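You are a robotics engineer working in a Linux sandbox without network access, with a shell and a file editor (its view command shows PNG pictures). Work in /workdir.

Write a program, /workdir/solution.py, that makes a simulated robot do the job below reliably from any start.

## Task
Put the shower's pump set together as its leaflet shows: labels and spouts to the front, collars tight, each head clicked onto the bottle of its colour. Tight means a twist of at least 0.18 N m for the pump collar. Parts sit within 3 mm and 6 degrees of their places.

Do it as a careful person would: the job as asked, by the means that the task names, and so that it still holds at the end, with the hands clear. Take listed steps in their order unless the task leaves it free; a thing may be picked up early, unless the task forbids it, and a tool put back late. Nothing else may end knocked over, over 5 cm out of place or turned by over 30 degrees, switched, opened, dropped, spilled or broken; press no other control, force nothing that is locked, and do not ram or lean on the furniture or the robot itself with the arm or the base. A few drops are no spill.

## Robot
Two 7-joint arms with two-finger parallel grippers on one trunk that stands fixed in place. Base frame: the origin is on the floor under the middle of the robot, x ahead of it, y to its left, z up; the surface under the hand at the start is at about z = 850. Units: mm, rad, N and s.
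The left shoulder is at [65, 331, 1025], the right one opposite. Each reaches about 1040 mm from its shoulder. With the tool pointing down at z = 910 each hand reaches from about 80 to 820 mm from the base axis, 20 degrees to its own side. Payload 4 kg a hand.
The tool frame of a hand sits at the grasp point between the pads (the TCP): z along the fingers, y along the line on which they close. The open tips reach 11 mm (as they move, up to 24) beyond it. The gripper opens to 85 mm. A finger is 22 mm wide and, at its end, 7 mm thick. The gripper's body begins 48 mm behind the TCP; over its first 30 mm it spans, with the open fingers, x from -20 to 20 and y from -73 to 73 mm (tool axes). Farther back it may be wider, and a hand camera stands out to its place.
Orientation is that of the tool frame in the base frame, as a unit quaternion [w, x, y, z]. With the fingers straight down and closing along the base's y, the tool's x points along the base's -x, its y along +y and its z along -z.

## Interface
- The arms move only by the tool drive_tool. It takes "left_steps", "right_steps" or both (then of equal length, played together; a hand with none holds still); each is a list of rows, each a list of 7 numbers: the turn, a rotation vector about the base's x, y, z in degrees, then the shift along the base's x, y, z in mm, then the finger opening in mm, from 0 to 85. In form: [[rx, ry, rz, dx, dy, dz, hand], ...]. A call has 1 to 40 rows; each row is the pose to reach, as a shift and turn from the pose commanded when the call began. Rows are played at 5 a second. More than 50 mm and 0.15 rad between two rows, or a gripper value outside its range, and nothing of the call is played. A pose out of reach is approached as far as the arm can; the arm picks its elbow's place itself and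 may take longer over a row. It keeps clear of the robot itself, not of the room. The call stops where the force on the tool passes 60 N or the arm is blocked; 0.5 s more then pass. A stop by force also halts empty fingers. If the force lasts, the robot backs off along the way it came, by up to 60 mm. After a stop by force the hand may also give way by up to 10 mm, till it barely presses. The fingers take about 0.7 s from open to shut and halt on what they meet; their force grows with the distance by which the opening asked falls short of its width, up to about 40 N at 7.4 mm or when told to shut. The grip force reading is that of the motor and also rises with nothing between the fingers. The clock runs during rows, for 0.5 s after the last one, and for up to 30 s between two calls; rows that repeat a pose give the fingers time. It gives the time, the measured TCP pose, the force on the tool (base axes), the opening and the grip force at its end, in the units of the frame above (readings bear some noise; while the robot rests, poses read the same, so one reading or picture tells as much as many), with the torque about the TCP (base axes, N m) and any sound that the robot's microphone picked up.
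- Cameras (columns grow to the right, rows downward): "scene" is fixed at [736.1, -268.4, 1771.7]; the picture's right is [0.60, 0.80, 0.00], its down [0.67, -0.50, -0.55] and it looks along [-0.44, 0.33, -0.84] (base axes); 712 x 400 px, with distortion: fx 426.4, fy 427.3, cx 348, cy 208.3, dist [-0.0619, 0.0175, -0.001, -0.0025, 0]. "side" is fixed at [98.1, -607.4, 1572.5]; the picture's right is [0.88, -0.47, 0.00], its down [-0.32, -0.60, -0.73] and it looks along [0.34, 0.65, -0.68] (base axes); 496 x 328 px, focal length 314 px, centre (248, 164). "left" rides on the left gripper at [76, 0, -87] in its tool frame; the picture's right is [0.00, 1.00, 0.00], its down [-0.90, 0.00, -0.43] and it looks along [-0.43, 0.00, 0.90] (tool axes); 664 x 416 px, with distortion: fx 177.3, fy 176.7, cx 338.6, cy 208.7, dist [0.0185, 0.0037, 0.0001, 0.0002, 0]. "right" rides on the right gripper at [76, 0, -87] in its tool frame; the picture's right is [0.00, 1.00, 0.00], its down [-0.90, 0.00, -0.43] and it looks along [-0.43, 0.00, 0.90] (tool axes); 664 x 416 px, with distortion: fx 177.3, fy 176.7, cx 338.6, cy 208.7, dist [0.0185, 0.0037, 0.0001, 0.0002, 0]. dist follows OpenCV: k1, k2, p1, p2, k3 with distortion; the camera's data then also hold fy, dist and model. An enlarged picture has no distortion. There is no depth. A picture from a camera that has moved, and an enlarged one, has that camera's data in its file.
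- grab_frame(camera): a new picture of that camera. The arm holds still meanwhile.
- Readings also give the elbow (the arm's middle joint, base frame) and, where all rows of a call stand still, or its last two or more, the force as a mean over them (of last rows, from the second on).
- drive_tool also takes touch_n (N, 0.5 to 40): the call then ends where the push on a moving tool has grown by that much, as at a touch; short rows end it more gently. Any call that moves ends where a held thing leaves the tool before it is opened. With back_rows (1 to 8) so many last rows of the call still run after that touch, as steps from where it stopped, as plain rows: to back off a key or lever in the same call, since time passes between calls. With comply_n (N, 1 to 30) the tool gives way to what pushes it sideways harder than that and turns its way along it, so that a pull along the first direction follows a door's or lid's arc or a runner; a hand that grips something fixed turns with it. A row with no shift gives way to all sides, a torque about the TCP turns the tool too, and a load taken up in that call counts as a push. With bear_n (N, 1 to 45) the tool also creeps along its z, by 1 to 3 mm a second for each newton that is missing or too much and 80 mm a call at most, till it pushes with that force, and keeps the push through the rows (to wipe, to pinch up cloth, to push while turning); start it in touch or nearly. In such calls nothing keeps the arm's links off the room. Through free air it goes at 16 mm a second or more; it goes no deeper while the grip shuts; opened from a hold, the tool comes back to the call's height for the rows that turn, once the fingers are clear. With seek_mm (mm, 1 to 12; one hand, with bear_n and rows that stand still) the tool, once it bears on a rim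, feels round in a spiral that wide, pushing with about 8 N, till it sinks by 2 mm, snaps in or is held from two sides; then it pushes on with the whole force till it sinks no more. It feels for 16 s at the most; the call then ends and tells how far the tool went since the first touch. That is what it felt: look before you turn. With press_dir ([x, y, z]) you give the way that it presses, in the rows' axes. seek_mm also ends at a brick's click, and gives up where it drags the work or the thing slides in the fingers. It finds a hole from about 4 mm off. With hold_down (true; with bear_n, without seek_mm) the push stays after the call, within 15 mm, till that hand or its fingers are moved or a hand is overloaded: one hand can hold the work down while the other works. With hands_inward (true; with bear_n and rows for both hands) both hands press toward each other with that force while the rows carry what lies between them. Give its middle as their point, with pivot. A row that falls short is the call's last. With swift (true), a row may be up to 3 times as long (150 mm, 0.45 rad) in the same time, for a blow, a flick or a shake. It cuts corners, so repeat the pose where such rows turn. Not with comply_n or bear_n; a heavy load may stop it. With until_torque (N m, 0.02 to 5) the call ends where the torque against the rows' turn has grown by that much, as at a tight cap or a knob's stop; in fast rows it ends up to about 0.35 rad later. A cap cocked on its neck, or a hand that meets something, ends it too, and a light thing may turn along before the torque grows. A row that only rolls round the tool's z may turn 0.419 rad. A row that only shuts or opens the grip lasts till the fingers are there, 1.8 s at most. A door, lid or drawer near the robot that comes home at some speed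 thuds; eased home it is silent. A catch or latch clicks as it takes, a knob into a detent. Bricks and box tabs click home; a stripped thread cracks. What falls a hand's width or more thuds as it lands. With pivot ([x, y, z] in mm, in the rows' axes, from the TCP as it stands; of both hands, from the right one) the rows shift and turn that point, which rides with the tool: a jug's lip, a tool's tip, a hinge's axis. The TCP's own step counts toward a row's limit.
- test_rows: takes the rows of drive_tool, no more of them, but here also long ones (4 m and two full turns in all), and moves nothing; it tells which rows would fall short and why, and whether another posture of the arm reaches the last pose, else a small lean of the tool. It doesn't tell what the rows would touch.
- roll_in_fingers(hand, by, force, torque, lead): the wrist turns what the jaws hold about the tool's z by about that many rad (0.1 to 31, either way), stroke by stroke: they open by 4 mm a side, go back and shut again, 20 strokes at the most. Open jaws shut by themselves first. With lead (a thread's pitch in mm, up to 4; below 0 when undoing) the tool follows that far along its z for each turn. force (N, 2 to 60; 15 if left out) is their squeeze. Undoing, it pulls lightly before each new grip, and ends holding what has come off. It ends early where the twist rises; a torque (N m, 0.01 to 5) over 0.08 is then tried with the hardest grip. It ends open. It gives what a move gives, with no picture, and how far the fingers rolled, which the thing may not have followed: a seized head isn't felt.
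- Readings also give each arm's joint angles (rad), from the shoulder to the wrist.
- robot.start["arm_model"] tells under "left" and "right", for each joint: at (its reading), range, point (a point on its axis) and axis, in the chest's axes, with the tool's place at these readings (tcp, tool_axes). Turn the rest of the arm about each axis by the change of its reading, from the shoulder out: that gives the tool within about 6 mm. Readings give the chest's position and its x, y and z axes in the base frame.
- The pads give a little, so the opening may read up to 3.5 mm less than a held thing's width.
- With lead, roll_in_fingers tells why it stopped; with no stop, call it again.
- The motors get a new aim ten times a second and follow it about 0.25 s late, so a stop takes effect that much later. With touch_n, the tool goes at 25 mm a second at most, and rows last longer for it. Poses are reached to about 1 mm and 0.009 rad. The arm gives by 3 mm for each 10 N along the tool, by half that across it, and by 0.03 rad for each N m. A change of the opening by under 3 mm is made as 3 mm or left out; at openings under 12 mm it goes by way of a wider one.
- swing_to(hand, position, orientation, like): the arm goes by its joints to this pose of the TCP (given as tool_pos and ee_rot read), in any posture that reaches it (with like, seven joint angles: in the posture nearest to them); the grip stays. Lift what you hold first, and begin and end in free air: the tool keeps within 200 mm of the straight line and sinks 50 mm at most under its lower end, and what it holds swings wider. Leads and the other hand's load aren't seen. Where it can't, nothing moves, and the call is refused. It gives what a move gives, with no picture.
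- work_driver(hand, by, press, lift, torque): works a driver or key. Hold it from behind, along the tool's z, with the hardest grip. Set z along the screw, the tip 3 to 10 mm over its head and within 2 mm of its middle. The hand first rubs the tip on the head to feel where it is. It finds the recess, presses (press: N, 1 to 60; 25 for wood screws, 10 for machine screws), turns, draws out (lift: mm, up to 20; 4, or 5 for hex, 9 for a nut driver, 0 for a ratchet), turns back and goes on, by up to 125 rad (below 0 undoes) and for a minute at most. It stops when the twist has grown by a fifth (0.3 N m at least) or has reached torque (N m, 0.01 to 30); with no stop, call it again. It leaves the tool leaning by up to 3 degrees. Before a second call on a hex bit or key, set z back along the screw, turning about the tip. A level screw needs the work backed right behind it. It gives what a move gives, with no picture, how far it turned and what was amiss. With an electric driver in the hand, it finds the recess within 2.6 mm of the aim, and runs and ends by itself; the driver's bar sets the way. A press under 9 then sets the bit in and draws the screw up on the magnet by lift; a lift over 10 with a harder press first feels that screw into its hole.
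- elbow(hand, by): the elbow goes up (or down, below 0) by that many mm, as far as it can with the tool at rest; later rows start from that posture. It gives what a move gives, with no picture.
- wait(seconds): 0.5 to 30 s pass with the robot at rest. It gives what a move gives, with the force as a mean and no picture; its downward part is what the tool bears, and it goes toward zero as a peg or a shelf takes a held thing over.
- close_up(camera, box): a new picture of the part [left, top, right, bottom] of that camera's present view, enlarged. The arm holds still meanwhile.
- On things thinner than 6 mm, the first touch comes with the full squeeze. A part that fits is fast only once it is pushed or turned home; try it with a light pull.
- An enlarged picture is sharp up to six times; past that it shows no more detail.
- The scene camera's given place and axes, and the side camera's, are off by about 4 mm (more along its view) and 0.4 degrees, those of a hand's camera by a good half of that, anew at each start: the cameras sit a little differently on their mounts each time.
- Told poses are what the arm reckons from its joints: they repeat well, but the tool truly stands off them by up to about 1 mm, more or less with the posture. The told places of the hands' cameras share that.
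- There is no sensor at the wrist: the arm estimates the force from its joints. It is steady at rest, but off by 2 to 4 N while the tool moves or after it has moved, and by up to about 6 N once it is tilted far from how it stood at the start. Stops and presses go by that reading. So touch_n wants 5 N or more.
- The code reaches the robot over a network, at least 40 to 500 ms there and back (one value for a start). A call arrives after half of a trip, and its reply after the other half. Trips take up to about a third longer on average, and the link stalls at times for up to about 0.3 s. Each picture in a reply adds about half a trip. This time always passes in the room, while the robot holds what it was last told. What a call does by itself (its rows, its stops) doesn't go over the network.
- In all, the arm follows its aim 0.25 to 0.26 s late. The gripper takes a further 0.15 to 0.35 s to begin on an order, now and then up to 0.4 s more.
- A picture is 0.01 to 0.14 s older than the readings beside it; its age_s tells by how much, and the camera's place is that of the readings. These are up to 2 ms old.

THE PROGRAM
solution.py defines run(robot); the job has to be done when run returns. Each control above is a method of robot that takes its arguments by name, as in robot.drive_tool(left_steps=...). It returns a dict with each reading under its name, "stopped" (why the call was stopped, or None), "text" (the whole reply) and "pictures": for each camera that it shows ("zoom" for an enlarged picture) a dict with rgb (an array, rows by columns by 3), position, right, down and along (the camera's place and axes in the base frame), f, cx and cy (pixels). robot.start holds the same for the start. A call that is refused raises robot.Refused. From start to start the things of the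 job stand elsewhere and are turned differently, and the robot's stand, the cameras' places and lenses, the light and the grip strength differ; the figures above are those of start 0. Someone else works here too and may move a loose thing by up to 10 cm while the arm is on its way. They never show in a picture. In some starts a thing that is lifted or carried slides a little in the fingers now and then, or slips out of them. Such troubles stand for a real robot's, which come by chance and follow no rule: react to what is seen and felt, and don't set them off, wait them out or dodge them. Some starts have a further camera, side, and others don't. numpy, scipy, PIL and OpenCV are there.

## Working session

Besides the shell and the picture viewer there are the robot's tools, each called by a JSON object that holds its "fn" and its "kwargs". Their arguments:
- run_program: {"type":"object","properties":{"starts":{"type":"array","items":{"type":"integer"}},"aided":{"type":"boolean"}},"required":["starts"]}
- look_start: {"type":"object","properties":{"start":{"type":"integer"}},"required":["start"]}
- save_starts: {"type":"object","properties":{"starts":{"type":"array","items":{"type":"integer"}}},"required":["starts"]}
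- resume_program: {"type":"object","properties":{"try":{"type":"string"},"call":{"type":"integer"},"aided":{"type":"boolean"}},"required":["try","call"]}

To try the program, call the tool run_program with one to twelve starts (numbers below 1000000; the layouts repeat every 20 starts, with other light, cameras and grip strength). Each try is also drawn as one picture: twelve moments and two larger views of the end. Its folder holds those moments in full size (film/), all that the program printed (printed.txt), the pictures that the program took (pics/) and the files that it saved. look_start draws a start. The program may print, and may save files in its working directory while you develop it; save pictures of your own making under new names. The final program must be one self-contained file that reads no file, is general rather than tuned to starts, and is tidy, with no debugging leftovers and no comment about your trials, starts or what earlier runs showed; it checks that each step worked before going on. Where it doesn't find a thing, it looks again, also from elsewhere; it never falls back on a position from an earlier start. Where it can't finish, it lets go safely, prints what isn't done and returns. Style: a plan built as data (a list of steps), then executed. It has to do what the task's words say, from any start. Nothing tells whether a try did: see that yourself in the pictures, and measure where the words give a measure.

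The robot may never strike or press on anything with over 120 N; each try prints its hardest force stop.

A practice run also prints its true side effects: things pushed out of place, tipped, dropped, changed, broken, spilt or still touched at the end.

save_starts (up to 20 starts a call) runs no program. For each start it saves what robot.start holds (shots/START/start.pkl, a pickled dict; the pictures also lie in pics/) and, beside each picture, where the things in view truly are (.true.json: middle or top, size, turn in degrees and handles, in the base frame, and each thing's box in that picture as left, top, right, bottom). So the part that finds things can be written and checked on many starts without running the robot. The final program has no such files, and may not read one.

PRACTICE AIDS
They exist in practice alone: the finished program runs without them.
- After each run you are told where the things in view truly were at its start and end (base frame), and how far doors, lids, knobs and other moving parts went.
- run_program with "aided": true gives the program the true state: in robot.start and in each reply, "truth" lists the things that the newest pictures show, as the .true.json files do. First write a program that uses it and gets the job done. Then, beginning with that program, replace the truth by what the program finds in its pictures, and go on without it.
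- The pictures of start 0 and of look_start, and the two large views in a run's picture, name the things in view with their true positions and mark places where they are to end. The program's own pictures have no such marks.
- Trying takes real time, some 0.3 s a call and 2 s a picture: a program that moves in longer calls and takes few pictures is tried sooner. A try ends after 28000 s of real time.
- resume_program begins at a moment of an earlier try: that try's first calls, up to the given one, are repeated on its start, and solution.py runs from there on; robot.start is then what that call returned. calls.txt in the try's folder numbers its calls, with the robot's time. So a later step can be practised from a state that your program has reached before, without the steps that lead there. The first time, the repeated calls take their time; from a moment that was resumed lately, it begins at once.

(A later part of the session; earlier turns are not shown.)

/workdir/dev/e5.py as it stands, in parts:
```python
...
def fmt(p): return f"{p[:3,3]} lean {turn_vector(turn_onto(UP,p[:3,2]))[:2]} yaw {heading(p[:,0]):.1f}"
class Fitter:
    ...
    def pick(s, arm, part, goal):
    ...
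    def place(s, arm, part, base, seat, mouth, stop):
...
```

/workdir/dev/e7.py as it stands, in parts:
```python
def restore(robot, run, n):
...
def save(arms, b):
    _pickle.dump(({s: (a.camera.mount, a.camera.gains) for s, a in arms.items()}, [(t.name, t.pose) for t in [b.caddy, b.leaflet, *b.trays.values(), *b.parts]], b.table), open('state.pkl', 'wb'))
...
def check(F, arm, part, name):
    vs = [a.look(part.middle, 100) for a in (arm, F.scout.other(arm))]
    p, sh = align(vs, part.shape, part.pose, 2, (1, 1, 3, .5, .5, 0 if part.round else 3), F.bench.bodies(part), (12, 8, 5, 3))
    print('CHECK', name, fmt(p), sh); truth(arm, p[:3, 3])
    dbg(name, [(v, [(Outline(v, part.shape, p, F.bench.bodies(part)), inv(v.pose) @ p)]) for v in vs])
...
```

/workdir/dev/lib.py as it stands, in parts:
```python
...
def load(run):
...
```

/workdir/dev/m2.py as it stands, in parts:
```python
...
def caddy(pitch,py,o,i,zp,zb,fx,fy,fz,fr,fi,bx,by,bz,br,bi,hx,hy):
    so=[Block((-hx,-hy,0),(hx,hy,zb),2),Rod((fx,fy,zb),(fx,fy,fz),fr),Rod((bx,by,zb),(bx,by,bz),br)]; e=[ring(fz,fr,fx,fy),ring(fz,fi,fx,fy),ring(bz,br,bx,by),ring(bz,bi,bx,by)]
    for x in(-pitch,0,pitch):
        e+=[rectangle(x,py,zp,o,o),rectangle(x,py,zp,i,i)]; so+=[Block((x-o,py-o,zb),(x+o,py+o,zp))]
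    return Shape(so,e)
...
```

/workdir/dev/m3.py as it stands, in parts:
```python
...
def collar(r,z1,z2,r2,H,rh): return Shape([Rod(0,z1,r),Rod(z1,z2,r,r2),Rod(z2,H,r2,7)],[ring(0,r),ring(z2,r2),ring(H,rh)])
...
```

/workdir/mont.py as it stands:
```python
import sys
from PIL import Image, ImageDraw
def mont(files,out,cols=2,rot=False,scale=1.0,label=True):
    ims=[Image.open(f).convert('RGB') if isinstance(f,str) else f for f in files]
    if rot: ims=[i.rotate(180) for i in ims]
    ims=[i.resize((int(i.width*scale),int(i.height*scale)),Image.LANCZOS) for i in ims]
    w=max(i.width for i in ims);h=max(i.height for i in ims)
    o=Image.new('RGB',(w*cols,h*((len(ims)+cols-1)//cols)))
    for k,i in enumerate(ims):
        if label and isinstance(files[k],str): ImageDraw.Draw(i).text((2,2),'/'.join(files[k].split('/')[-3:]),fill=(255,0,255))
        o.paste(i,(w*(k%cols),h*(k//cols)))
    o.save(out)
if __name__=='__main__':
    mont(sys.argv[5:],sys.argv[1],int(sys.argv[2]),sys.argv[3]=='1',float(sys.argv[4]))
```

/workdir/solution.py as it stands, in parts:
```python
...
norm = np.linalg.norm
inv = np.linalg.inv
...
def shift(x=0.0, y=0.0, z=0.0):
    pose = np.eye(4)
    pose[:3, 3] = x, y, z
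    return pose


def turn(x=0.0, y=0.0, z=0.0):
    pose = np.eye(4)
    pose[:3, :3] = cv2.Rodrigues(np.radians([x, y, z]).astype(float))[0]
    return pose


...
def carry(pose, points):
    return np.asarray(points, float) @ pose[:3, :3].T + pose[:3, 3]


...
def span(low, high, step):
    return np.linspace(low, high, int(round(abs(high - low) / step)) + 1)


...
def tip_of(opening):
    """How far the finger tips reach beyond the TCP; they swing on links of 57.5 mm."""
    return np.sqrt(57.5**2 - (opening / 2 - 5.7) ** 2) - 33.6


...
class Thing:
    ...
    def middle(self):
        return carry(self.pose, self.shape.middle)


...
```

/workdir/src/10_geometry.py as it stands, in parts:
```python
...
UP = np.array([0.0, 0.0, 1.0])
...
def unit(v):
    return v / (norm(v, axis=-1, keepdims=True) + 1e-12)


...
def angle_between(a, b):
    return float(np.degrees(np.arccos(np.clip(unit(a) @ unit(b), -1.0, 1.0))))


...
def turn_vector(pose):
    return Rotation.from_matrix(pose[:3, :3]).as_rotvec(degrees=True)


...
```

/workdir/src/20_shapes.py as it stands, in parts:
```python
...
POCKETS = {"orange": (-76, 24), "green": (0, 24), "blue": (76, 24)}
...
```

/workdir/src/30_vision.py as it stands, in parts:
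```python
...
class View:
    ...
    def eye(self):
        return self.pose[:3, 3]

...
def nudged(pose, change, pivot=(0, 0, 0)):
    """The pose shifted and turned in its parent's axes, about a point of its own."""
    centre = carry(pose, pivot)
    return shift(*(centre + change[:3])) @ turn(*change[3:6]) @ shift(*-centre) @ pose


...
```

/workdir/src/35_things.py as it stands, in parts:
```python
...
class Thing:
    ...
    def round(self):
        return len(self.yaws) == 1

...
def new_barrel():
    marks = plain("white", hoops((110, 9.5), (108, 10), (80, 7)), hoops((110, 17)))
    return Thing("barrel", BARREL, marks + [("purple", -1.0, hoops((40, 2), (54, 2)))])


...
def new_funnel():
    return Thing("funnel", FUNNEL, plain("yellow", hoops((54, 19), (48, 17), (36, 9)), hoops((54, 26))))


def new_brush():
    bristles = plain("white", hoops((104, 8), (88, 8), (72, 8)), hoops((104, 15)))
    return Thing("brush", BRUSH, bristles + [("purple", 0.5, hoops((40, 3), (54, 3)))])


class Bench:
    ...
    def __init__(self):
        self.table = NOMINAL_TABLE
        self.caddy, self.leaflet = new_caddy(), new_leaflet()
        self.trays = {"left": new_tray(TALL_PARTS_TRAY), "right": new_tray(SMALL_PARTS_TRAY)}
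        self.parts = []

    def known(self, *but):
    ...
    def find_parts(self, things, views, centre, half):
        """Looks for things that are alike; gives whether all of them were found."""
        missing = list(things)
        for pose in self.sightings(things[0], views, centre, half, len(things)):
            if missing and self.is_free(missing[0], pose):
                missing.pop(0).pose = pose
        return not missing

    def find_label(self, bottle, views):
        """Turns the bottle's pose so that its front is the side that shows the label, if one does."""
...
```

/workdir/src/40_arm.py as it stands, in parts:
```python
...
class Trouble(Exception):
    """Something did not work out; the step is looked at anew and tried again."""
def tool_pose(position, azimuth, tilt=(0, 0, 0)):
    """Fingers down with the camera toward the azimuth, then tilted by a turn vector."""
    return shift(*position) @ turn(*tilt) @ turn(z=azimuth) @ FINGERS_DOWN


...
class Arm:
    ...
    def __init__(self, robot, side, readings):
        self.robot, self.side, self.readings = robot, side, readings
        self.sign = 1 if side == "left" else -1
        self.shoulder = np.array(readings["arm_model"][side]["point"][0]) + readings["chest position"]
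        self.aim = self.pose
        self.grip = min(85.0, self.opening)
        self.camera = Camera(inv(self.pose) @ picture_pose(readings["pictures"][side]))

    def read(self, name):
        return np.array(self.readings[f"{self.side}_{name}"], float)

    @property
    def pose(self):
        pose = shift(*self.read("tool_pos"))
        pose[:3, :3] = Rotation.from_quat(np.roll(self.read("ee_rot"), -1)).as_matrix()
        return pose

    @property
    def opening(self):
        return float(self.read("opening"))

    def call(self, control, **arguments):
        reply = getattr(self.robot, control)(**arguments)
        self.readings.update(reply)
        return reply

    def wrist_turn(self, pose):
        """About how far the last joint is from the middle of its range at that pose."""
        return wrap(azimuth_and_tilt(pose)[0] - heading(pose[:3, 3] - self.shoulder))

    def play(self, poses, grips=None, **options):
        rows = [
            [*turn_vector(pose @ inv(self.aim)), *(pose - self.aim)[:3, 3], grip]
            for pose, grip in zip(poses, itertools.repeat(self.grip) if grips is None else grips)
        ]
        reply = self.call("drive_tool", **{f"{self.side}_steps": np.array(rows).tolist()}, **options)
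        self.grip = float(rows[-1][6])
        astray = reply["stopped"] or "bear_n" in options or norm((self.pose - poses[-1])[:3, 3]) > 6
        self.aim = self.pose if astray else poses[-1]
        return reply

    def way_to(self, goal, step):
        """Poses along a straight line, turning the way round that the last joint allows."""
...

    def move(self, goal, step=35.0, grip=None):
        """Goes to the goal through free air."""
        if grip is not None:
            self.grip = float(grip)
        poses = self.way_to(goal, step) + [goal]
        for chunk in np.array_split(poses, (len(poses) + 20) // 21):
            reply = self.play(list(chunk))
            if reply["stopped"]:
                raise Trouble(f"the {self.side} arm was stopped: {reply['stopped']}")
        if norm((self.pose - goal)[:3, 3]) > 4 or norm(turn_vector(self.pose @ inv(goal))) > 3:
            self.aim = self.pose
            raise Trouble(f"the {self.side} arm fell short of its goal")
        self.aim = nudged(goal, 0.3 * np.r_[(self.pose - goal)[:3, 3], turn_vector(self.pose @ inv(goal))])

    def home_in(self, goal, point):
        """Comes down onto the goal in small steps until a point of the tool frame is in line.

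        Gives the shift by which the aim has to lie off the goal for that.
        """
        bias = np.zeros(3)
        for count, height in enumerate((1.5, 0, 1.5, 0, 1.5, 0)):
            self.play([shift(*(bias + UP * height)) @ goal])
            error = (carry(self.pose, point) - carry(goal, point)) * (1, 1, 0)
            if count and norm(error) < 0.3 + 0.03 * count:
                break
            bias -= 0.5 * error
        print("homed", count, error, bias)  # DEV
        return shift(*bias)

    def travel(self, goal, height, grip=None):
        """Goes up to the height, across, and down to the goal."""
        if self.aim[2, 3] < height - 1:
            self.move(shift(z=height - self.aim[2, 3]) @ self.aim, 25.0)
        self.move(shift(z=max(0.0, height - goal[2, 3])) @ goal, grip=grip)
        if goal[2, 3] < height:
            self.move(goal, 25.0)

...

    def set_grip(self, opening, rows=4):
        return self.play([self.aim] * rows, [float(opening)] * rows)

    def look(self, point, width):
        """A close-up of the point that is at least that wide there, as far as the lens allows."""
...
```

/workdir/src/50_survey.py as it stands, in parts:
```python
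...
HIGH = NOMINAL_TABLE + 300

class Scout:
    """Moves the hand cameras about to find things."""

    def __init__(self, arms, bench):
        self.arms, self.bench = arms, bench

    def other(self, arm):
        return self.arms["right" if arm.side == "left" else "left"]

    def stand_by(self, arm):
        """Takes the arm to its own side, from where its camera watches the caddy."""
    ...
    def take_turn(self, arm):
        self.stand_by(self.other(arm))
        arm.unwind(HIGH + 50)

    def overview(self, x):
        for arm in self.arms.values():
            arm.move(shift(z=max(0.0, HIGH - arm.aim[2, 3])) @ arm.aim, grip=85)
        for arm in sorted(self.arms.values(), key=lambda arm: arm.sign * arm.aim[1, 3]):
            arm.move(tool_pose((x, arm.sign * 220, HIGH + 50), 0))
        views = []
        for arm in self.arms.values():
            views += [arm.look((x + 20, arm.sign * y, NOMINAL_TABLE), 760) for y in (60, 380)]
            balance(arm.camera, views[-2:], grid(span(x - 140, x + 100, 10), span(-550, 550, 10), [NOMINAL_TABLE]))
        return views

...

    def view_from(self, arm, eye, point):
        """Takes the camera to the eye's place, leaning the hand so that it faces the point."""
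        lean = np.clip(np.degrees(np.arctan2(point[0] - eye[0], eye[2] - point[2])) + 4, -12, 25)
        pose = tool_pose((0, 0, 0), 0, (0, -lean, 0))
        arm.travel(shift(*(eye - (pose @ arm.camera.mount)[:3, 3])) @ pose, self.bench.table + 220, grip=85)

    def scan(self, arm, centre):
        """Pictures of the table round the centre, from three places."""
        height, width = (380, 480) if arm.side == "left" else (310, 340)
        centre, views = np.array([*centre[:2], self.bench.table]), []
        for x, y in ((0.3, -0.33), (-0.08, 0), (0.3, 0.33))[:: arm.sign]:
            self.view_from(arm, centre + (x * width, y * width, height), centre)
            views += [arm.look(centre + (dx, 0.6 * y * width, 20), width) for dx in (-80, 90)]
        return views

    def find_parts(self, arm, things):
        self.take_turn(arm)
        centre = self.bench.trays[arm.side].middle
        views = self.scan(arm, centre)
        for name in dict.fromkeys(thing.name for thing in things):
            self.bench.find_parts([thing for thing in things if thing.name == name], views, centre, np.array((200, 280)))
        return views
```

```bash
cd /workdir
rm -f v/*.png; python mont.py v/a.png 1 0 1 runs/014_start1/d023* runs/014_start1/d024* runs/016_start1/d003*
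python - <<'EOF'
import pickle
log=pickle.load(open('/workdir/runs/016_start1/log.pkl','rb'))
for i in (4,36): print({k:v for k,v in log[i][2].items() if k not in('truth','pictures','text') and not k.startswith(('left_','right_','chest'))})
log=pickle.load(open('/workdir/runs/014_start1/log.pkl','rb'))
last=None
for i,e in enumerate(log):
    for t in e[2].get('truth') or []:
        if t['name']=='pump spring' and abs(t['centre'][1]+240)<10 and t['centre']!=last: last=t['centre']; print(i,e[2].get('t'),last,e[2].get('right_tool_pos'))
EOF
ls -la --time-style=full-iso runs/014_start1/solution.py runs/014_start1/log.pkl runs/014_start1/d001* runs/014_start1/d036*
```

```text
{'stopped': 'the twist at the wrist rose to the torque asked for', 't': 855.0, 'fingers rolled': 0.733, 'strokes': 2}
{'stopped': None, 't': 909.1, "right joints allow a turn about the tool's z of": [3.142, -4.712], 'heard': 'snap'}
0 0.0 [320.0, -243.0, 866.0] [373.4, -46.8, 1075.1]
211 350.1 [291.0, -236.0, 866.0] [320.0, -242.9, 929.9]
-rw-r--r-- 1 agent agent   765122 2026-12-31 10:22:01.802828174 +0000 runs/014_start1/d001_orange_bottle.png
-rw-r--r-- 1 agent agent   712631 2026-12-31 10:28:40.790842757 +0000 runs/014_start1/d036_piston_end.png
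-rw-r--r-- 1 agent agent 43494225 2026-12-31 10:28:40.814842758 +0000 runs/014_start1/log.pkl
-rw-r--r-- 1 agent agent    56861 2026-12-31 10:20:06.677974234 +0000 runs/014_start1/solution.py
```

View /workdir/v/a.png

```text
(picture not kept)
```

```bash
cd /workdir && python - <<'EOF'
p='/workdir/src/40_arm.py'; s=open(p).read()
s=s.replace('''        astray = reply["stopped"] or "bear_n" in options or norm((self.pose - poses[-1])[:3, 3]) > 6
        self.aim = self.pose if astray else poses[-1]
''','''        self.aim = self.pose if reply["stopped"] or "bear_n" in options else poses[-1]
''')
open(p,'w').write(s)
EOF
cat > dev/e8.py <<'EOF'


def run(robot):
    arms, b, sc, left, right = restore(robot, '015_start1', 0); L, Rt = arms.values(); F = Fitter(arms, b, sc)
    def T(a):
        a.look(left[1].middle, 200)
        print('   TR', [(t['name'][-9:], t['centre'], t['yaw']) for t in a.readings['truth'] if ('caddy' in t['name'] or (('collar' in t['name'] or 'bottle' in t['name'] or 'head' in t['name']) and norm(np.array(t['centre'][:2]) - left[1].middle[:2]) < 30))])
    try:
        for k in (1, 2):
            right[3 + k].pose = left[k].pose @ shift(z=102.3); right[6 + k].pose = left[k].pose @ shift(z=100)
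        Rt.move(shift(z=60) @ Rt.aim, 10)
        k = 1
        head, collar, piston, bottle = right[k], right[3 + k], right[6 + k], left[k]
        F.pick(Rt, head, bottle.pose @ shift(z=136))
        F.place(Rt, head, collar, (0, 0, 21), 21, None)
        bias = shift(*((Rt.aim - F.tool(23))[:3, 3] * (1, 1, 0))) @ shift(2, 1.5)
        Rt.play([bias @ F.tool(23)] * 2)
        Rt.play([bias @ F.tool(h) for h in span(22, 6, 1.5)], touch_n=6)
        print('HEAD AT', fmt(inv(bottle.pose) @ Rt.pose @ F.hold))
        Rt.play([Rt.aim] * 2, bear_n=8, seek_mm=4)
        print('HEAD AT', fmt(inv(bottle.pose) @ Rt.pose @ F.hold)); head.pose = Rt.pose @ F.hold
        Rt.set_grip(32); Rt.play([shift(z=h) @ Rt.aim for h in (10, 20, 30, 40, 40)]); print('OFF', (Rt.pose - Rt.aim)[:3, 3]); Rt.aim = Rt.pose; check(F, Rt, head, 'head_on'); T(Rt)
        top = bottle.pose @ shift(z=136.3 + 18 + tip_of(0)); tool = tool_pose(top[:3, 3], 0)
        Rt.set_grip(0); Rt.move(shift(z=4) @ tool, 10)
        Rt.play([shift(z=h) @ tool for h in span(3, -36, 1.5)], touch_n=40)
        Rt.play([shift(z=h) @ Rt.aim for h in (10, 20, 30, 40, 40)]); print('OFF', (Rt.pose - Rt.aim)[:3, 3]); Rt.aim = Rt.pose; Rt.set_grip(42); check(F, Rt, head, 'head_end'); T(Rt)
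        k = 2
        tool = tool_pose(carry(left[k].pose, (0, 0, 105 + tip_of(32))), 0)
        Rt.travel(tool, 1080); Rt.move(tool)
        for a in (0, 1, 2, 3, 4, 3, 2, 1, 0): Rt.play([tool @ turn(z=a)] * 3)
        Rt.set_grip(0, 6)
        for a in (*range(1, 12), 9, 6, 3, 0, 3, 6, 9, 12, 15, 18, 21, 25, 30, 35, 40, 45, 50, 58, 66, 74, 82, 90):
            print('ANGLE', a, end=' '); r = Rt.play([tool @ turn(z=a)] * 3)
            if a in (11, 25, 50, 90): T(L)
            if r['stopped'] or r.get('heard'): break
        Rt.set_grip(48); Rt.move(shift(z=60) @ Rt.aim, 10)
    finally: save(arms, b)
EOF
cat src/*.py dev/e5.py dev/e7.py dev/e8.py dev/rec.py > solution.py && python -c "import solution"
```

```text
(no output)
```

{"fn": "resume_program", "kwargs": {"try": "016_start1", "call": 425, "aided": true}}

```text
start 1: the program ran to its end; ended at 1007 s after 89 calls; force stops 0; side effects: none; picture: runs/017_start1/film.png
truly, at the start (base frame, mm): shower caddy base middle [370.0, 72.0, 872.0], turned -90.0 degrees; pump barrel middle [351.0, 249.0, 910.0], turned -90.0 degrees; pump spring middle [235.0, -147.0, 866.0], turned 173.0 degrees; pump piston middle [217.0, -202.0, 872.0], turned -136.0 degrees; empty shampoo bottle middle [432.0, 340.0, 912.0], turned -90.0 degrees; pump barrel middle [350.0, 311.0, 910.0], turned -90.0 degrees; pump spring middle [320.0, -243.0, 866.0], turned 66.0 degrees; pump piston middle [270.0, -328.0, 877.0], turned 138.0 degrees; empty conditioner bottle middle [432.0, 426.0, 912.0], turned -90.0 degrees; pump barrel middle [351.0, 375.0, 910.0], turned -90.0 degrees; pump spring middle [430.0, -399.0, 861.0], turned -158.0 degrees; pump piston middle [318.0, -347.0, 877.0], turned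 26.0 degrees; empty body wash bottle middle [415.0, 255.0, 912.0], turned -164.0 degrees; refill funnel middle [237.0, 147.0, 878.0], turned -36.0 degrees; bottle brush middle [272.0, 360.0, 908.0], turned -90.0 degrees; pump collar middle [364.0, -170.0, 865.0], turned -90.0 degrees
truly, at the end (base frame, mm): shower caddy base middle [370.0, 72.0, 872.0], turned -90.0 degrees; pump piston middle [394.0, -4.0, 990.0], turned -141.0 degrees; empty shampoo bottle middle [393.0, 149.0, 925.0], turned -90.0 degrees; pump spring middle [291.0, -236.0, 866.0], turned 62.0 degrees; pump piston middle [394.0, 72.0, 990.0], turned 140.0 degrees; empty conditioner bottle middle [394.0, 72.0, 925.0], turned -90.0 degrees; pump barrel middle [393.0, 149.0, 929.0], turned -90.0 degrees; pump piston middle [393.0, 149.0, 994.0], turned 27.0 degrees; empty body wash bottle middle [394.0, -4.0, 925.0], turned -92.0 degrees; refill funnel middle [237.0, 147.0, 878.0], turned -36.0 degrees; bottle brush middle [272.0, 360.0, 908.0], turned -90.0 degrees; pump collar middle [364.0, -170.0, 865.0], turned -90.0 degrees; orange pump head middle [428.0, -319.0, 864.0], turned -156.0 degrees; pump collar middle [394.0, -4.0, 981.0], turned 67.0 degrees; green pump head middle [380.0, 74.0, 1012.0], turned -96.0 degrees; pump collar middle [394.0, 72.0, 981.0], turned 72.0 degrees
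```

```bash
cd /workdir; grep -v " pic " runs/017_start1/out.txt | grep -v TRUTH | cut -c1-330 | tail -n +15
```

```text
   # 15 drive r  t 893.0 [394.1, 73.3, 1044.2] F [-0.1, -0.5, 0.7] Tz 0.06 op 21.6 21.6 j7 -0.597 
MEAS green head hold [ 0.13  0.   -0.18  0.    0.02 -0.02] base [-0.12  0.04 -0.07] off [ 0.24 -0.42 -0.19] [0.91, 0.86, 0.92, 0.79] [74, 156, 159, 90]
   # 18 drive r  t 894.8 [394.3, 73.2, 1042.8] F [0.1, 0.8, 0.0] Tz 0.12 op 21.6 21.9 j7 -0.606 
   # 19 drive r  t 895.8 [394.3, 73.2, 1041.8] F [-0.1, 0.4, 0.6] Tz 0.14 op 21.6 22.3 j7 -0.606 
   # 20 drive r  t 896.7 [393.7, 72.5, 1043.1] F [0.6, 0.2, 0.9] Tz 0.02 op 21.6 21.7 j7 -0.606 
   # 21 drive r  t 897.6 [394.1, 73.0, 1040.9] F [-0.2, 0.3, 0.3] Tz 0.05 op 21.6 22.3 j7 -0.606 
homed 3 [ 0.03  0.13 -0.  ] [-0.07 -0.17  0.  ]
   # 22 drive r  t 898.8 [396.5, 74.2, 1041.3] F [-0.9, -0.5, -0.5] Tz -0.1 op 21.6 22.1 j7 -0.604 
   # 23 drive r {'touch_n': 6} t 901.0 [396.3, 74.5, 1036.5] F [0.1, 0.5, -0.8] Tz 0.1 op 21.6 21.8 j7 -0.604 stopped in row 7 (right hand): touch
HEAD AT [ -1.55   2.78 141.69] lean [-0.11  0.17] yaw 0.1
   # 24 drive r {'bear_n': 8, 'seek_mm': 4} t 918.7 [397.0, 72.2, 1031.9] F [-0.9, 1.7, 7.6] Tz 0.02 op 21.6 22.3 j7 -0.597 the right tool went since the first touch: [0.8, -2.5, -0.4]
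HEAD AT [  0.57   3.52 137.08] lean [-0.04  0.53] yaw 0.4
   # 25 drive r  t 921.0 [396.8, 71.8, 1032.0] F [0.4, 0.5, 0.6] Tz -0.05 op 31.7 0.1 j7 -0.597 
   # 26 drive r  t 922.8 [397.8, 69.3, 1068.1] F [-0.6, -0.4, 0.7] Tz -0.09 op 31.7 0.1 j7 -0.599 
OFF [ 0.8 -2.9 -3.8]
CHECK head_on [ 393.65   72.17 1004.08] lean [ 0.36 -0.31] yaw -95.9 0.8461683937945621
   TR [('addy base', [370.0, 72.0, 872.0], -90.0), ('er bottle', [394.0, 72.0, 925.0], -90.0), ('pump head', [379.0, 74.0, 1014.0], -96.0), ('mp collar', [394.0, 72.0, 981.0], 72.0)]
   # 30 drive r  t 926.2 [397.7, 69.3, 1067.9] F [-0.6, -0.4, 0.6] Tz -0.09 op 0.0 30.4 j7 -0.599 
   # 31 drive r  t 927.5 [392.6, 73.3, 1048.9] F [0.1, 0.2, 1.1] Tz 0.06 op 0.0 30.3 j7 -0.846 
   # 32 drive r {'touch_n': 40} t 932.8 [392.8, 74.1, 1045.4] F [-1.1, -0.6, 2.4] Tz -0.05 op 0.0 30.8 j7 -0.846 heard: snap | stopped in row 22 (right hand): touch
   # 33 drive r  t 934.5 [392.1, 73.0, 1084.4] F [-1.0, -1.0, -0.4] Tz -0.21 op 0.0 30.1 j7 -0.85 
OFF [-0.7 -1.1 -1. ]
   # 34 drive r  t 936.6 [392.1, 73.0, 1084.1] F [-1.0, -0.9, -0.3] Tz -0.21 op 42.5 0.0 j7 -0.85 
CHECK head_end [ 394.09   72.83 1002.88] lean [ 0.19 -0.03] yaw -96.1 0.88278314243131
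   TR [('addy base', [370.0, 72.0, 872.0], -90.0), ('er bottle', [394.0, 73.0, 925.0], -90.0), ('pump head', [380.0, 74.0, 1012.0], -96.0), ('mp collar', [394.0, 73.0, 981.0], 72.0)]
   # 38 drive r  t 939.5 [393.1, -5.1, 1080.9] F [0.7, 0.8, -0.1] Tz -0.13 op 42.5 0.1 j7 -0.74 
   # 39 drive r  t 941.2 [393.5, -4.3, 996.3] F [0.3, -0.3, 2.4] Tz 0.15 op 42.5 0.1 j7 -0.738 
   # 40 drive r  t 942.4 [393.5, -4.3, 996.3] F [0.3, -0.4, 2.2] Tz 0.14 op 42.5 0.1 j7 -0.738 
   # 41 drive r  t 943.7 [393.5, -4.3, 996.3] F [0.3, -0.4, 2.3] Tz 0.15 op 42.5 0.0 j7 -0.738 
   # 42 drive r  t 945.1 [393.5, -4.3, 996.3] F [0.5, 0.3, 1.0] Tz 0.12 op 42.5 0.1 j7 -0.754 
   # 43 drive r  t 946.4 [393.5, -4.3, 996.3] F [0.3, 0.4, 0.9] Tz 0.09 op 42.5 0.1 j7 -0.771 
   # 44 drive r  t 947.8 [393.5, -4.3, 996.3] F [0.7, -0.3, 0.8] Tz 0.01 op 42.5 0.0 j7 -0.787 
   # 45 drive r  t 949.1 [393.6, -4.4, 996.3] F [0.4, -0.5, 0.8] Tz 0.08 op 42.5 0.0 j7 -0.801 
   # 46 drive r  t 950.4 [393.5, -4.4, 996.3] F [0.3, -0.2, 1.6] Tz 0.02 op 42.5 0.0 j7 -0.787 
   # 47 drive r  t 951.8 [393.5, -4.4, 996.3] F [0.8, -0.7, 1.5] Tz 0.01 op 42.5 0.2 j7 -0.771 
   # 48 drive r  t 953.1 [393.5, -4.4, 996.3] F [1.4, -0.9, 1.4] Tz 0.02 op 42.5 0.0 j7 -0.756 
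   # 49 drive r  t 954.4 [393.5, -4.4, 996.3] F [0.9, -1.3, 1.9] Tz -0.01 op 42.5 0.0 j7 -0.74 
   # 50 drive r  t 956.7 [393.5, -4.4, 996.4] F [0.8, -1.3, 2.2] Tz -0.01 op 31.7 38.0 j7 -0.74 
ANGLE 1    # 51 drive r  t 958.1 [393.5, -4.4, 996.3] F [0.0, -0.8, 1.1] Tz 0.04 op 31.7 37.9 j7 -0.756 
ANGLE 2    # 52 drive r  t 959.5 [393.5, -4.3, 996.4] F [0.0, 0.3, 1.2] Tz 0.08 op 31.7 38.1 j7 -0.771 
ANGLE 3    # 53 drive r  t 960.8 [393.3, -4.1, 996.4] F [0.5, 1.1, 1.0] Tz 0.18 op 31.7 37.8 j7 -0.785 
ANGLE 4    # 54 drive r  t 962.1 [393.3, -4.0, 996.4] F [0.3, 0.9, 1.1] Tz 0.26 op 31.7 37.9 j7 -0.794 
ANGLE 5    # 55 drive r  t 963.5 [393.2, -3.9, 996.4] F [0.9, 0.4, 0.5] Tz 0.27 op 31.7 37.4 j7 -0.81 
ANGLE 6    # 56 drive r  t 964.8 [393.2, -3.8, 996.3] F [1.2, 0.1, 0.7] Tz 0.27 op 31.7 37.9 j7 -0.824 
ANGLE 7    # 57 drive r  t 966.1 [393.3, -3.8, 996.3] F [1.2, -0.4, 0.7] Tz 0.46 op 31.7 37.8 j7 -0.843 
ANGLE 8    # 58 drive r  t 967.5 [393.5, -3.9, 996.3] F [-0.3, 0.5, 0.5] Tz 0.42 op 31.7 37.8 j7 -0.853 
ANGLE 9    # 59 drive r  t 968.9 [393.4, -4.0, 996.4] F [0.6, -0.4, 0.1] Tz 0.62 op 31.7 37.7 j7 -0.871 
ANGLE 10    # 60 drive r  t 970.2 [393.4, -3.9, 996.4] F [0.7, -0.4, 0.1] Tz 0.5 op 31.7 37.9 j7 -0.883 
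ANGLE 11    # 61 drive r  t 971.5 [393.3, -3.6, 996.3] F [-0.3, 0.4, -0.1] Tz 0.46 op 31.7 37.9 j7 -0.902 
   TR [('addy base', [370.0, 72.0, 872.0], -90.0), ('er bottle', [394.0, 73.0, 925.0], -90.0), ('pump head', [380.0, 74.0, 1012.0], -96.0), ('mp collar', [394.0, 73.0, 981.0], 72.0)]
ANGLE 9    # 63 drive r  t 973.2 [394.0, -4.0, 996.4] F [-0.9, -0.1, 0.2] Tz 0.12 op 31.7 38.0 j7 -0.883 
ANGLE 6    # 64 drive r  t 974.5 [393.9, -3.9, 996.5] F [-1.2, 0.8, 0.0] Tz -0.07 op 31.7 37.4 j7 -0.838 
ANGLE 3    # 65 drive r  t 975.9 [394.4, -4.0, 996.4] F [-0.6, 0.5, 0.8] Tz -0.17 op 31.7 37.5 j7 -0.787 
ANGLE 0    # 66 drive r  t 977.2 [393.5, -3.9, 996.4] F [0.6, 0.4, 0.7] Tz -0.33 op 31.3 38.3 j7 -0.744 
ANGLE 3    # 67 drive r  t 978.5 [393.5, -3.9, 996.4] F [-0.1, -1.0, 1.8] Tz 0.09 op 31.3 38.0 j7 -0.785 
ANGLE 6    # 68 drive r  t 979.9 [393.3, -3.5, 996.3] F [0.1, -0.9, 1.3] Tz 0.6 op 31.3 38.0 j7 -0.82 
ANGLE 9    # 69 drive r  t 981.2 [393.2, -3.4, 996.3] F [1.3, -0.3, 1.0] Tz 0.78 op 31.3 38.3 j7 -0.867 
ANGLE 12    # 70 drive r  t 982.6 [393.8, -3.6, 996.2] F [0.4, 0.1, 0.0] Tz 0.62 op 31.7 37.7 j7 -0.911 
ANGLE 15    # 71 drive r  t 983.9 [393.2, -3.6, 996.2] F [1.6, -0.2, 0.6] Tz 0.55 op 31.7 37.7 j7 -0.965 
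ANGLE 18    # 72 drive r  t 985.3 [393.4, -3.6, 996.2] F [-0.8, 0.5, 0.9] Tz 0.42 op 32.0 37.6 j7 -1.014 
ANGLE 21    # 73 drive r  t 986.6 [394.0, -4.0, 996.0] F [1.3, -1.3, 0.6] Tz 0.42 op 32.0 37.5 j7 -1.063 
ANGLE 25    # 74 drive r  t 988.0 [393.6, -3.8, 995.9] F [0.4, 0.1, 0.9] Tz 0.24 op 32.0 37.9 j7 -1.129 
   TR [('addy base', [370.0, 72.0, 872.0], -90.0), ('er bottle', [394.0, 72.0, 925.0], -90.0), ('pump head', [380.0, 74.0, 1012.0], -96.0), ('mp collar', [394.0, 72.0, 981.0], 72.0)]
ANGLE 30    # 76 drive r  t 989.6 [393.5, -4.1, 996.0] F [1.6, 2.5, -0.1] Tz 0.24 op 31.7 38.0 j7 -1.213 
ANGLE 35    # 77 drive r  t 991.0 [393.2, -3.9, 996.1] F [0.2, 3.4, -0.1] Tz 0.24 op 31.3 38.2 j7 -1.295 
ANGLE 40    # 78 drive r  t 992.3 [393.6, -4.0, 996.1] F [0.3, 1.0, 1.1] Tz 0.55 op 31.3 38.1 j7 -1.365 
ANGLE 45    # 79 drive r  t 993.6 [393.5, -3.8, 996.1] F [-1.6, 1.6, 1.0] Tz 0.57 op 31.7 37.8 j7 -1.447 
ANGLE 50    # 80 drive r  t 995.0 [394.0, -4.4, 996.0] F [0.0, -1.5, 0.8] Tz 0.52 op 32.0 38.0 j7 -1.529 
   TR [('addy base', [370.0, 72.0, 872.0], -90.0), ('er bottle', [394.0, 72.0, 925.0], -90.0), ('pump head', [380.0, 74.0, 1012.0], -96.0), ('mp collar', [394.0, 72.0, 981.0], 72.0)]
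ANGLE 58    # 82 drive r  t 996.7 [394.0, -4.3, 996.0] F [0.9, -1.1, 1.7] Tz 0.34 op 32.0 37.2 j7 -1.662 
ANGLE 66    # 83 drive r  t 998.0 [393.8, -4.1, 996.0] F [-0.5, -1.1, 0.8] Tz 0.29 op 31.7 38.0 j7 -1.791 
ANGLE 74    # 84 drive r  t 999.3 [393.6, -3.9, 996.0] F [0.0, -0.7, 0.6] Tz 0.54 op 31.7 37.8 j7 -1.913 
ANGLE 82    # 85 drive r  t 1000.6 [393.5, -4.1, 996.0] F [0.7, 2.6, 0.1] Tz 0.46 op 32.0 38.2 j7 -2.042 
ANGLE 90    # 86 drive r  t 1002.0 [393.6, -4.4, 996.0] F [0.7, 0.2, 0.5] Tz 0.28 op 31.7 38.4 j7 -2.162 
   TR [('addy base', [370.0, 72.0, 872.0], -90.0), ('er bottle', [394.0, 72.0, 925.0], -90.0), ('pump head', [380.0, 74.0, 1012.0], -96.0), ('mp collar', [394.0, 72.0, 981.0], 72.0)]
   # 88 drive r  t 1004.5 [393.6, -4.4, 996.0] F [0.0, -0.1, 0.2] Tz -0.03 op 48.2 0.0 j7 -2.171 
   # 89 drive r  t 1006.9 [393.3, -4.2, 1055.9] F [-2.0, -0.2, -1.6] Tz -0.27 op 48.2 0.1 j7 -2.194 
```

```bash
cd /workdir
python - <<'EOF'
import pickle,numpy as np
np.set_printoptions(precision=2,suppress=True)
s=pickle.load(open('/workdir/shots/0/start.pkl','rb'))
m=s['arm_model']['right']
for k,v in m.items(): print(k,np.array(v).tolist())
P=np.array(m['point']); print(np.linalg.norm(P[3]-P[1]),np.linalg.norm(P[5]-P[3]),np.linalg.norm(np.array(m['tcp'])-P[5]))
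import glob,json
d=[]
for f in sorted(glob.glob('/workdir/shots/*/pics/*scene.true.json')):
    T=json.load(open(f)); T=T if isinstance(T,list) else T.get('things',T)
    r=min((np.hypot(t['centre'][0]-65,abs(t['centre'][1])-331),t['name']) for t in T if 'centre' in t); d.append((round(r[0]),f.split('/')[3],r[1]))
print(sorted(d))
EOF
```

```text
at [0.92904, 0.27663, 0.30613, 1.07146, -0.08447, 1.80484, 2.48901]
range [[-3.05433, 3.05433], [-2.19911, 2.19911], [-3.05433, 3.05433], [0.03491, 2.53073], [-3.05433, 3.05433], [-2.04204, 2.04204], [-3.05433, 3.05433]]
point [[60.0, -330.0, -128.4], [64.3, -333.2, 0.0], [103.8, -291.0, 202.4], [134.4, -239.9, 404.2], [291.6, -111.5, 452.1], [373.3, -48.7, 476.7], [373.3, -48.6, 309.2]]
axis [[0.0, 0.0, 1.0], [-0.801, 0.5986, 0.0], [-0.1635, -0.2188, -0.962], [-0.5902, 0.803, -0.0823], [-0.7723, -0.5914, -0.2321], [-0.608, 0.794, -0.0002], [-0.0003, 0.0, 1.0]]
slides [False, False, False, False, False, False, False]
tcp [373.3, -48.6, 167.2]
tool_axes [[-1.0, -0.0009, -0.0003], [-0.0009, 1.0, 0.0], [0.0003, 0.0, -1.0]]
420.7095672789008 314.4628753923108 309.5000161550884
[(149, '2', 'refill funnel'), (152, '9', 'pump piston'), (156, '19', 'pump piston'), (176, '16', 'pump piston'), (190, '7', 'refill funnel'), (196, '0', 'pump spring'), (199, '1', 'pump piston'), (205, '15', 'refill funnel'), (227, '10', 'pump piston'), (230, '8', 'pump spring'), (232, '12', 'pump spring'), (240, '13', 'bottle brush'), (243, '6', 'pump spring'), (250, '11', 'pump spring'), (258, '3', 'refill funnel'), (267, '4', 'bottle brush'), (270, '14', 'refill funnel'), (270, '5', 'pump spring'), (272, '17', 'pump piston'), (281, '18', 'pump spring')]
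```

```bash
cd /workdir && mkdir -p old && cp -r src old/src_a && python - <<'EOF'
p='/workdir/src/40_arm.py'; s=open(p).read()
s=s.replace('''        self.shoulder = np.array(readings["arm_model"][side]["point"][0]) + readings["chest position"]
''','''        model = readings["arm_model"][side]
        joints = np.array([*model["point"][1::2], model["tcp"]])
        self.shoulder = joints[0] + readings["chest position"]
        self.links = norm(np.diff(joints, axis=0), axis=1)
''')
s=s.replace('''        self.grip = min(85.0, self.opening)
''','''        self.grip = min(85.0, self.opening)
        self.heard = ""
''')
s=s.replace('''        reply = getattr(self.robot, control)(**arguments)
        self.readings.update(reply)
''','''        try:
            reply = getattr(self.robot, control)(**arguments)
        except self.robot.Refused as refusal:
            raise Trouble(f"{control} was refused: {refusal}") from refusal
        self.readings.update(reply)
        self.heard += str(reply.get("heard") or "")
''')
s=s.replace('''    def play(self, poses, grips=None, **options):
        rows = [
            [*turn_vector(pose @ inv(self.aim)), *(pose - self.aim)[:3, 3], grip]
            for pose, grip in zip(poses, itertools.repeat(self.grip) if grips is None else grips)
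        ]
        reply = self.call("drive_tool", **{f"{self.side}_steps": np.array(rows).tolist()}, **options)
        self.grip = float(rows[-1][6])
''','''    def reaches(self, pose):
        """Whether the arm gets to the pose with its elbow up and its joints well within range."""
        upper, fore, hand = self.links
        wrist = carry(pose, -hand * UP) - self.shoulder
        if not 265 < norm(wrist) < upper + fore - 15 or abs(self.wrist_turn(pose)) > 135:
            return False
        way, along = unit(wrist), (upper**2 - fore**2 + wrist @ wrist) / (2 * norm(wrist))
        elbow = way * along + unit(UP - way * way[2]) * np.sqrt(upper**2 - along**2)
        return angle_between(wrist - elbow, pose[:3, 2]) < 112

    def play(self, poses, **options):
        rows = [[*turn_vector(pose @ inv(self.aim)), *(pose - self.aim)[:3, 3], self.grip] for pose in poses]
        reply = self.call("drive_tool", **{f"{self.side}_steps": np.array(rows).tolist()}, **options)
''')
a=s.index('    def move(self'); b=s.index('    def home_in')
s=s[:a]+'''    def move(self, goal, step=35.0, grip=None):
        """Goes to the goal through free air."""
        if grip is not None:
            self.grip = float(grip)
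        for _ in range(2):
            poses = self.way_to(goal, step) + [goal]
            for chunk in np.array_split(poses, (len(poses) + 20) // 21):
                if stopped := self.play(chunk)["stopped"]:
                    raise Trouble(f"the {self.side} arm was stopped: {stopped}")
            error = np.r_[(self.pose - goal)[:3, 3], turn_vector(self.pose @ inv(goal))]
            if norm(error[:3]) < 2.5 and norm(error[3:]) < 2:
                self.aim = nudged(goal, 0.3 * error)
                return
            self.aim = self.pose
        raise Trouble(f"the {self.side} arm fell short of its goal")

    def feel(self, goal, force, step=1.5):
        """Goes slowly toward the goal until it meets that force; gives how far it stays above it."""
        step = max(step, norm((goal - self.aim)[:3, 3]) / 37)
        self.play(self.way_to(goal, step) + [goal], touch_n=force)
        return (self.pose - goal)[2, 3]

    def rise(self, height, step=10.0):
        self.move(shift(z=height) @ self.aim, step)

'''+s[b:]
s=s.replace('''            self.move(shift(z=height - self.aim[2, 3]) @ self.aim, 25.0)
''','''            self.rise(height - self.aim[2, 3], 25.0)
''')
s=s.replace('''    def set_grip(self, opening, rows=4):
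        return self.play([self.aim] * rows, [float(opening)] * rows)
''','''    def set_grip(self, opening):
        self.grip = float(opening)
        self.play([self.aim] * 3)
''')
open(p,'w').write(s)

p='/workdir/src/35_things.py'; s=open(p).read()
s=s.replace('''    @property
    def round(self):''','''    @property
    def kind(self):
        return self.name.split()[-1]

    @property
    def round(self):''')
s=s.replace('''        self.parts = []
''','''        tall = [*map(new_bottle, POCKETS), new_brush(), new_funnel(), *(new_barrel() for _ in POCKETS)]
        small = [*map(new_head, POCKETS), *(new() for new in (new_collar, new_piston, new_spring) for _ in POCKETS)]
        self.kits = {"right": small, "left": tall}
        self.parts = tall + small
''')
open(p,'w').write(s)

p='/workdir/src/50_survey.py'; s=open(p).read()
a=s.index('    def view_from')
s=s[:a]+'''    def view_from(self, arm, eye, point):
        """Takes the camera to the eye's place, or as near as it gets, and has it face the point."""
        home = np.array([arm.shoulder[0] + 400, arm.shoulder[1], eye[2]])
        for place in np.linspace(eye, home, 20):
            lean = np.clip(np.degrees(np.arctan2(point[0] - place[0], place[2] - point[2])) + 4, -12, 25)
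            pose = tool_pose((0, 0, 0), 0, (0, -lean, 0))
            pose = shift(*(place - (pose @ arm.camera.mount)[:3, 3])) @ pose
            if arm.reaches(pose):
                break
        arm.travel(pose, self.bench.table + 220, grip=85)

    def scan(self, arm, centre, tall):
        """Pictures of the table round the centre, from three places."""
        self.take_turn(arm)
        height, width = (380, 480) if tall else (310, 340)
        centre, views = np.array([*centre[:2], self.bench.table]), []
        for x, y in ((0.3, -0.33), (-0.08, 0), (0.3, 0.33))[:: arm.sign]:
            self.view_from(arm, centre + (x * width, y * width, height), centre)
            views += [arm.look(centre + (dx, 0.6 * y * width, 20), width) for dx in (-80, 90)]
        return views

    def survey(self):
        """Finds the caddy, the trays and the leaflet, and then the parts on and round the trays."""
        bench = self.bench
        retry("looking over the bench", [functools.partial(self.find_fixtures, x) for x in (400, 470, 340, 420)])
        for side, parts in bench.kits.items():
            centre = bench.trays[side].middle
            views = self.scan(self.arms[side], centre, side == "left")
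            for name in dict.fromkeys(part.name for part in parts):
                bench.find_parts([part for part in parts if part.name == name], views, centre)

    def nearest_arm(self, point):
        return self.arms["left" if point[1] > self.bench.caddy.pose[1, 3] else "right"]

    def search(self, part, last_seen):
        """Looks for a part where it was last seen, then all over the bench."""
        bench = self.bench
        tall = part in bench.kits["left"]
        own, far = (bench.trays[side].middle for side in ("left", "right")[:: 1 if tall else -1])
        places = [own + (-70, 0, 0), bench.caddy.middle, own + (0, np.sign(own[1] - far[1]) * 150, 0), far]
        for centre in places if last_seen is None else [last_seen, *places]:
            if bench.find_parts([part], self.scan(self.nearest_arm(centre), centre, tall), centre):
                return
        raise Trouble(f"the {part.name} was not found")

    def read_label(self, arm, bottle):
        """Looks at the bottle's sides, one after the other, until one shows the label."""
        centre, views = bottle.pose[:3, 3], []
        sides = [(bottle.pose @ turn(z=angle))[:3, 0] for angle in range(0, 360, 90)]
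        for outward in sorted(sides, key=lambda side: side[0]):
            self.view_from(arm, centre + 150 * outward + 330 * UP, centre)
            views.append(arm.look(bottle.middle, 200))
            if self.bench.find_label(bottle, views):
                return
        raise Trouble(f"no label was seen on the {bottle.name}")
'''
s=s.replace('''            arm.move(shift(z=max(0.0, HIGH - arm.aim[2, 3])) @ arm.aim, grip=85)
''','''            arm.rise(max(0.0, HIGH - arm.aim[2, 3]), 35.0)
''').replace("HIGH + 50), 0))\n        views = []","HIGH + 50), 0), grip=85)\n        views = []")
s=s.replace('''

class Scout:''','''

def retry(what, attempts):
    """Makes one attempt after the other until one works."""
    for attempt in attempts:
        try:
            return attempt()
        except Trouble as trouble:
            print(f"{what}: {trouble}")
    raise Trouble(f"gave up {what}")


class Scout:''')
open(p,'w').write(s)
EOF
grep label runs/014_start1/out.txt; python - <<'EOF'
import glob,json
for f in sorted(glob.glob('/workdir/shots/*/pics/*scene.true.json')):
    T=json.load(open(f)); T=T if isinstance(T,list) else T.get('things',T)
    print(f.split('/')[3],[int(t['yaw']) for t in T if 'empty' in t['name']],[(int(t['yaw']),t['centre'][:2]) for t in T if 'caddy' in t['name']],end=' | ')
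EOF
```

```text
label orange bottle [0.   0.   0.   0.93]
label green bottle [0. 0. 0. 1.]
label blue bottle [0.02 0.   0.96 0.01]
0 [-89, -89, -89] [(-96, [408.0, 69.0])] | 1 [-90, -90, -164] [(-90, [370.0, 72.0])] | 10 [-109, -90, -90] [(168, [416.0, -26.0])] | 11 [-63, -90, -90] [(162, [401.0, 51.0])] | 12 [-90, -90, -90] [(-95, [409.0, -40.0])] | 13 [-90, -90, -90] [(78, [393.0, -119.0])] | 14 [-90, -90, -90] [(-78, [438.0, -10.0])] | 15 [-90, -90, 80] [(71, [379.0, 65.0])] | 16 [-6, -92, -92] [(-177, [342.0, -67.0])] | 17 [-90, -90, -173] [(92, [532.0, 123.0])] | 18 [-90, 6, -90] [(-91, [499.0, -64.0])] | 19 [109, -90, -90] [(9, [327.0, 61.0])] | 2 [-89, -89, -89] [(-18, [352.0, -48.0])] | 3 [-90, -90, -90] [(-18, [447.0, 134.0])] | 4 [-90, -90, -90] [(-45, [396.0, -57.0])] | 5 [-88, -88, -88] [(-106, [454.0, 54.0])] | 6 [-90, -31, -90] [(-161, [396.0, -24.0])] | 7 [-90, -90, -90] [(56, [375.0, 54.0])] | 8 [-90, -90, -90] [(162, [378.0, -9.0])] | 9 [99, -90, -90] [(78, [381.0, -3.0])] | 
```

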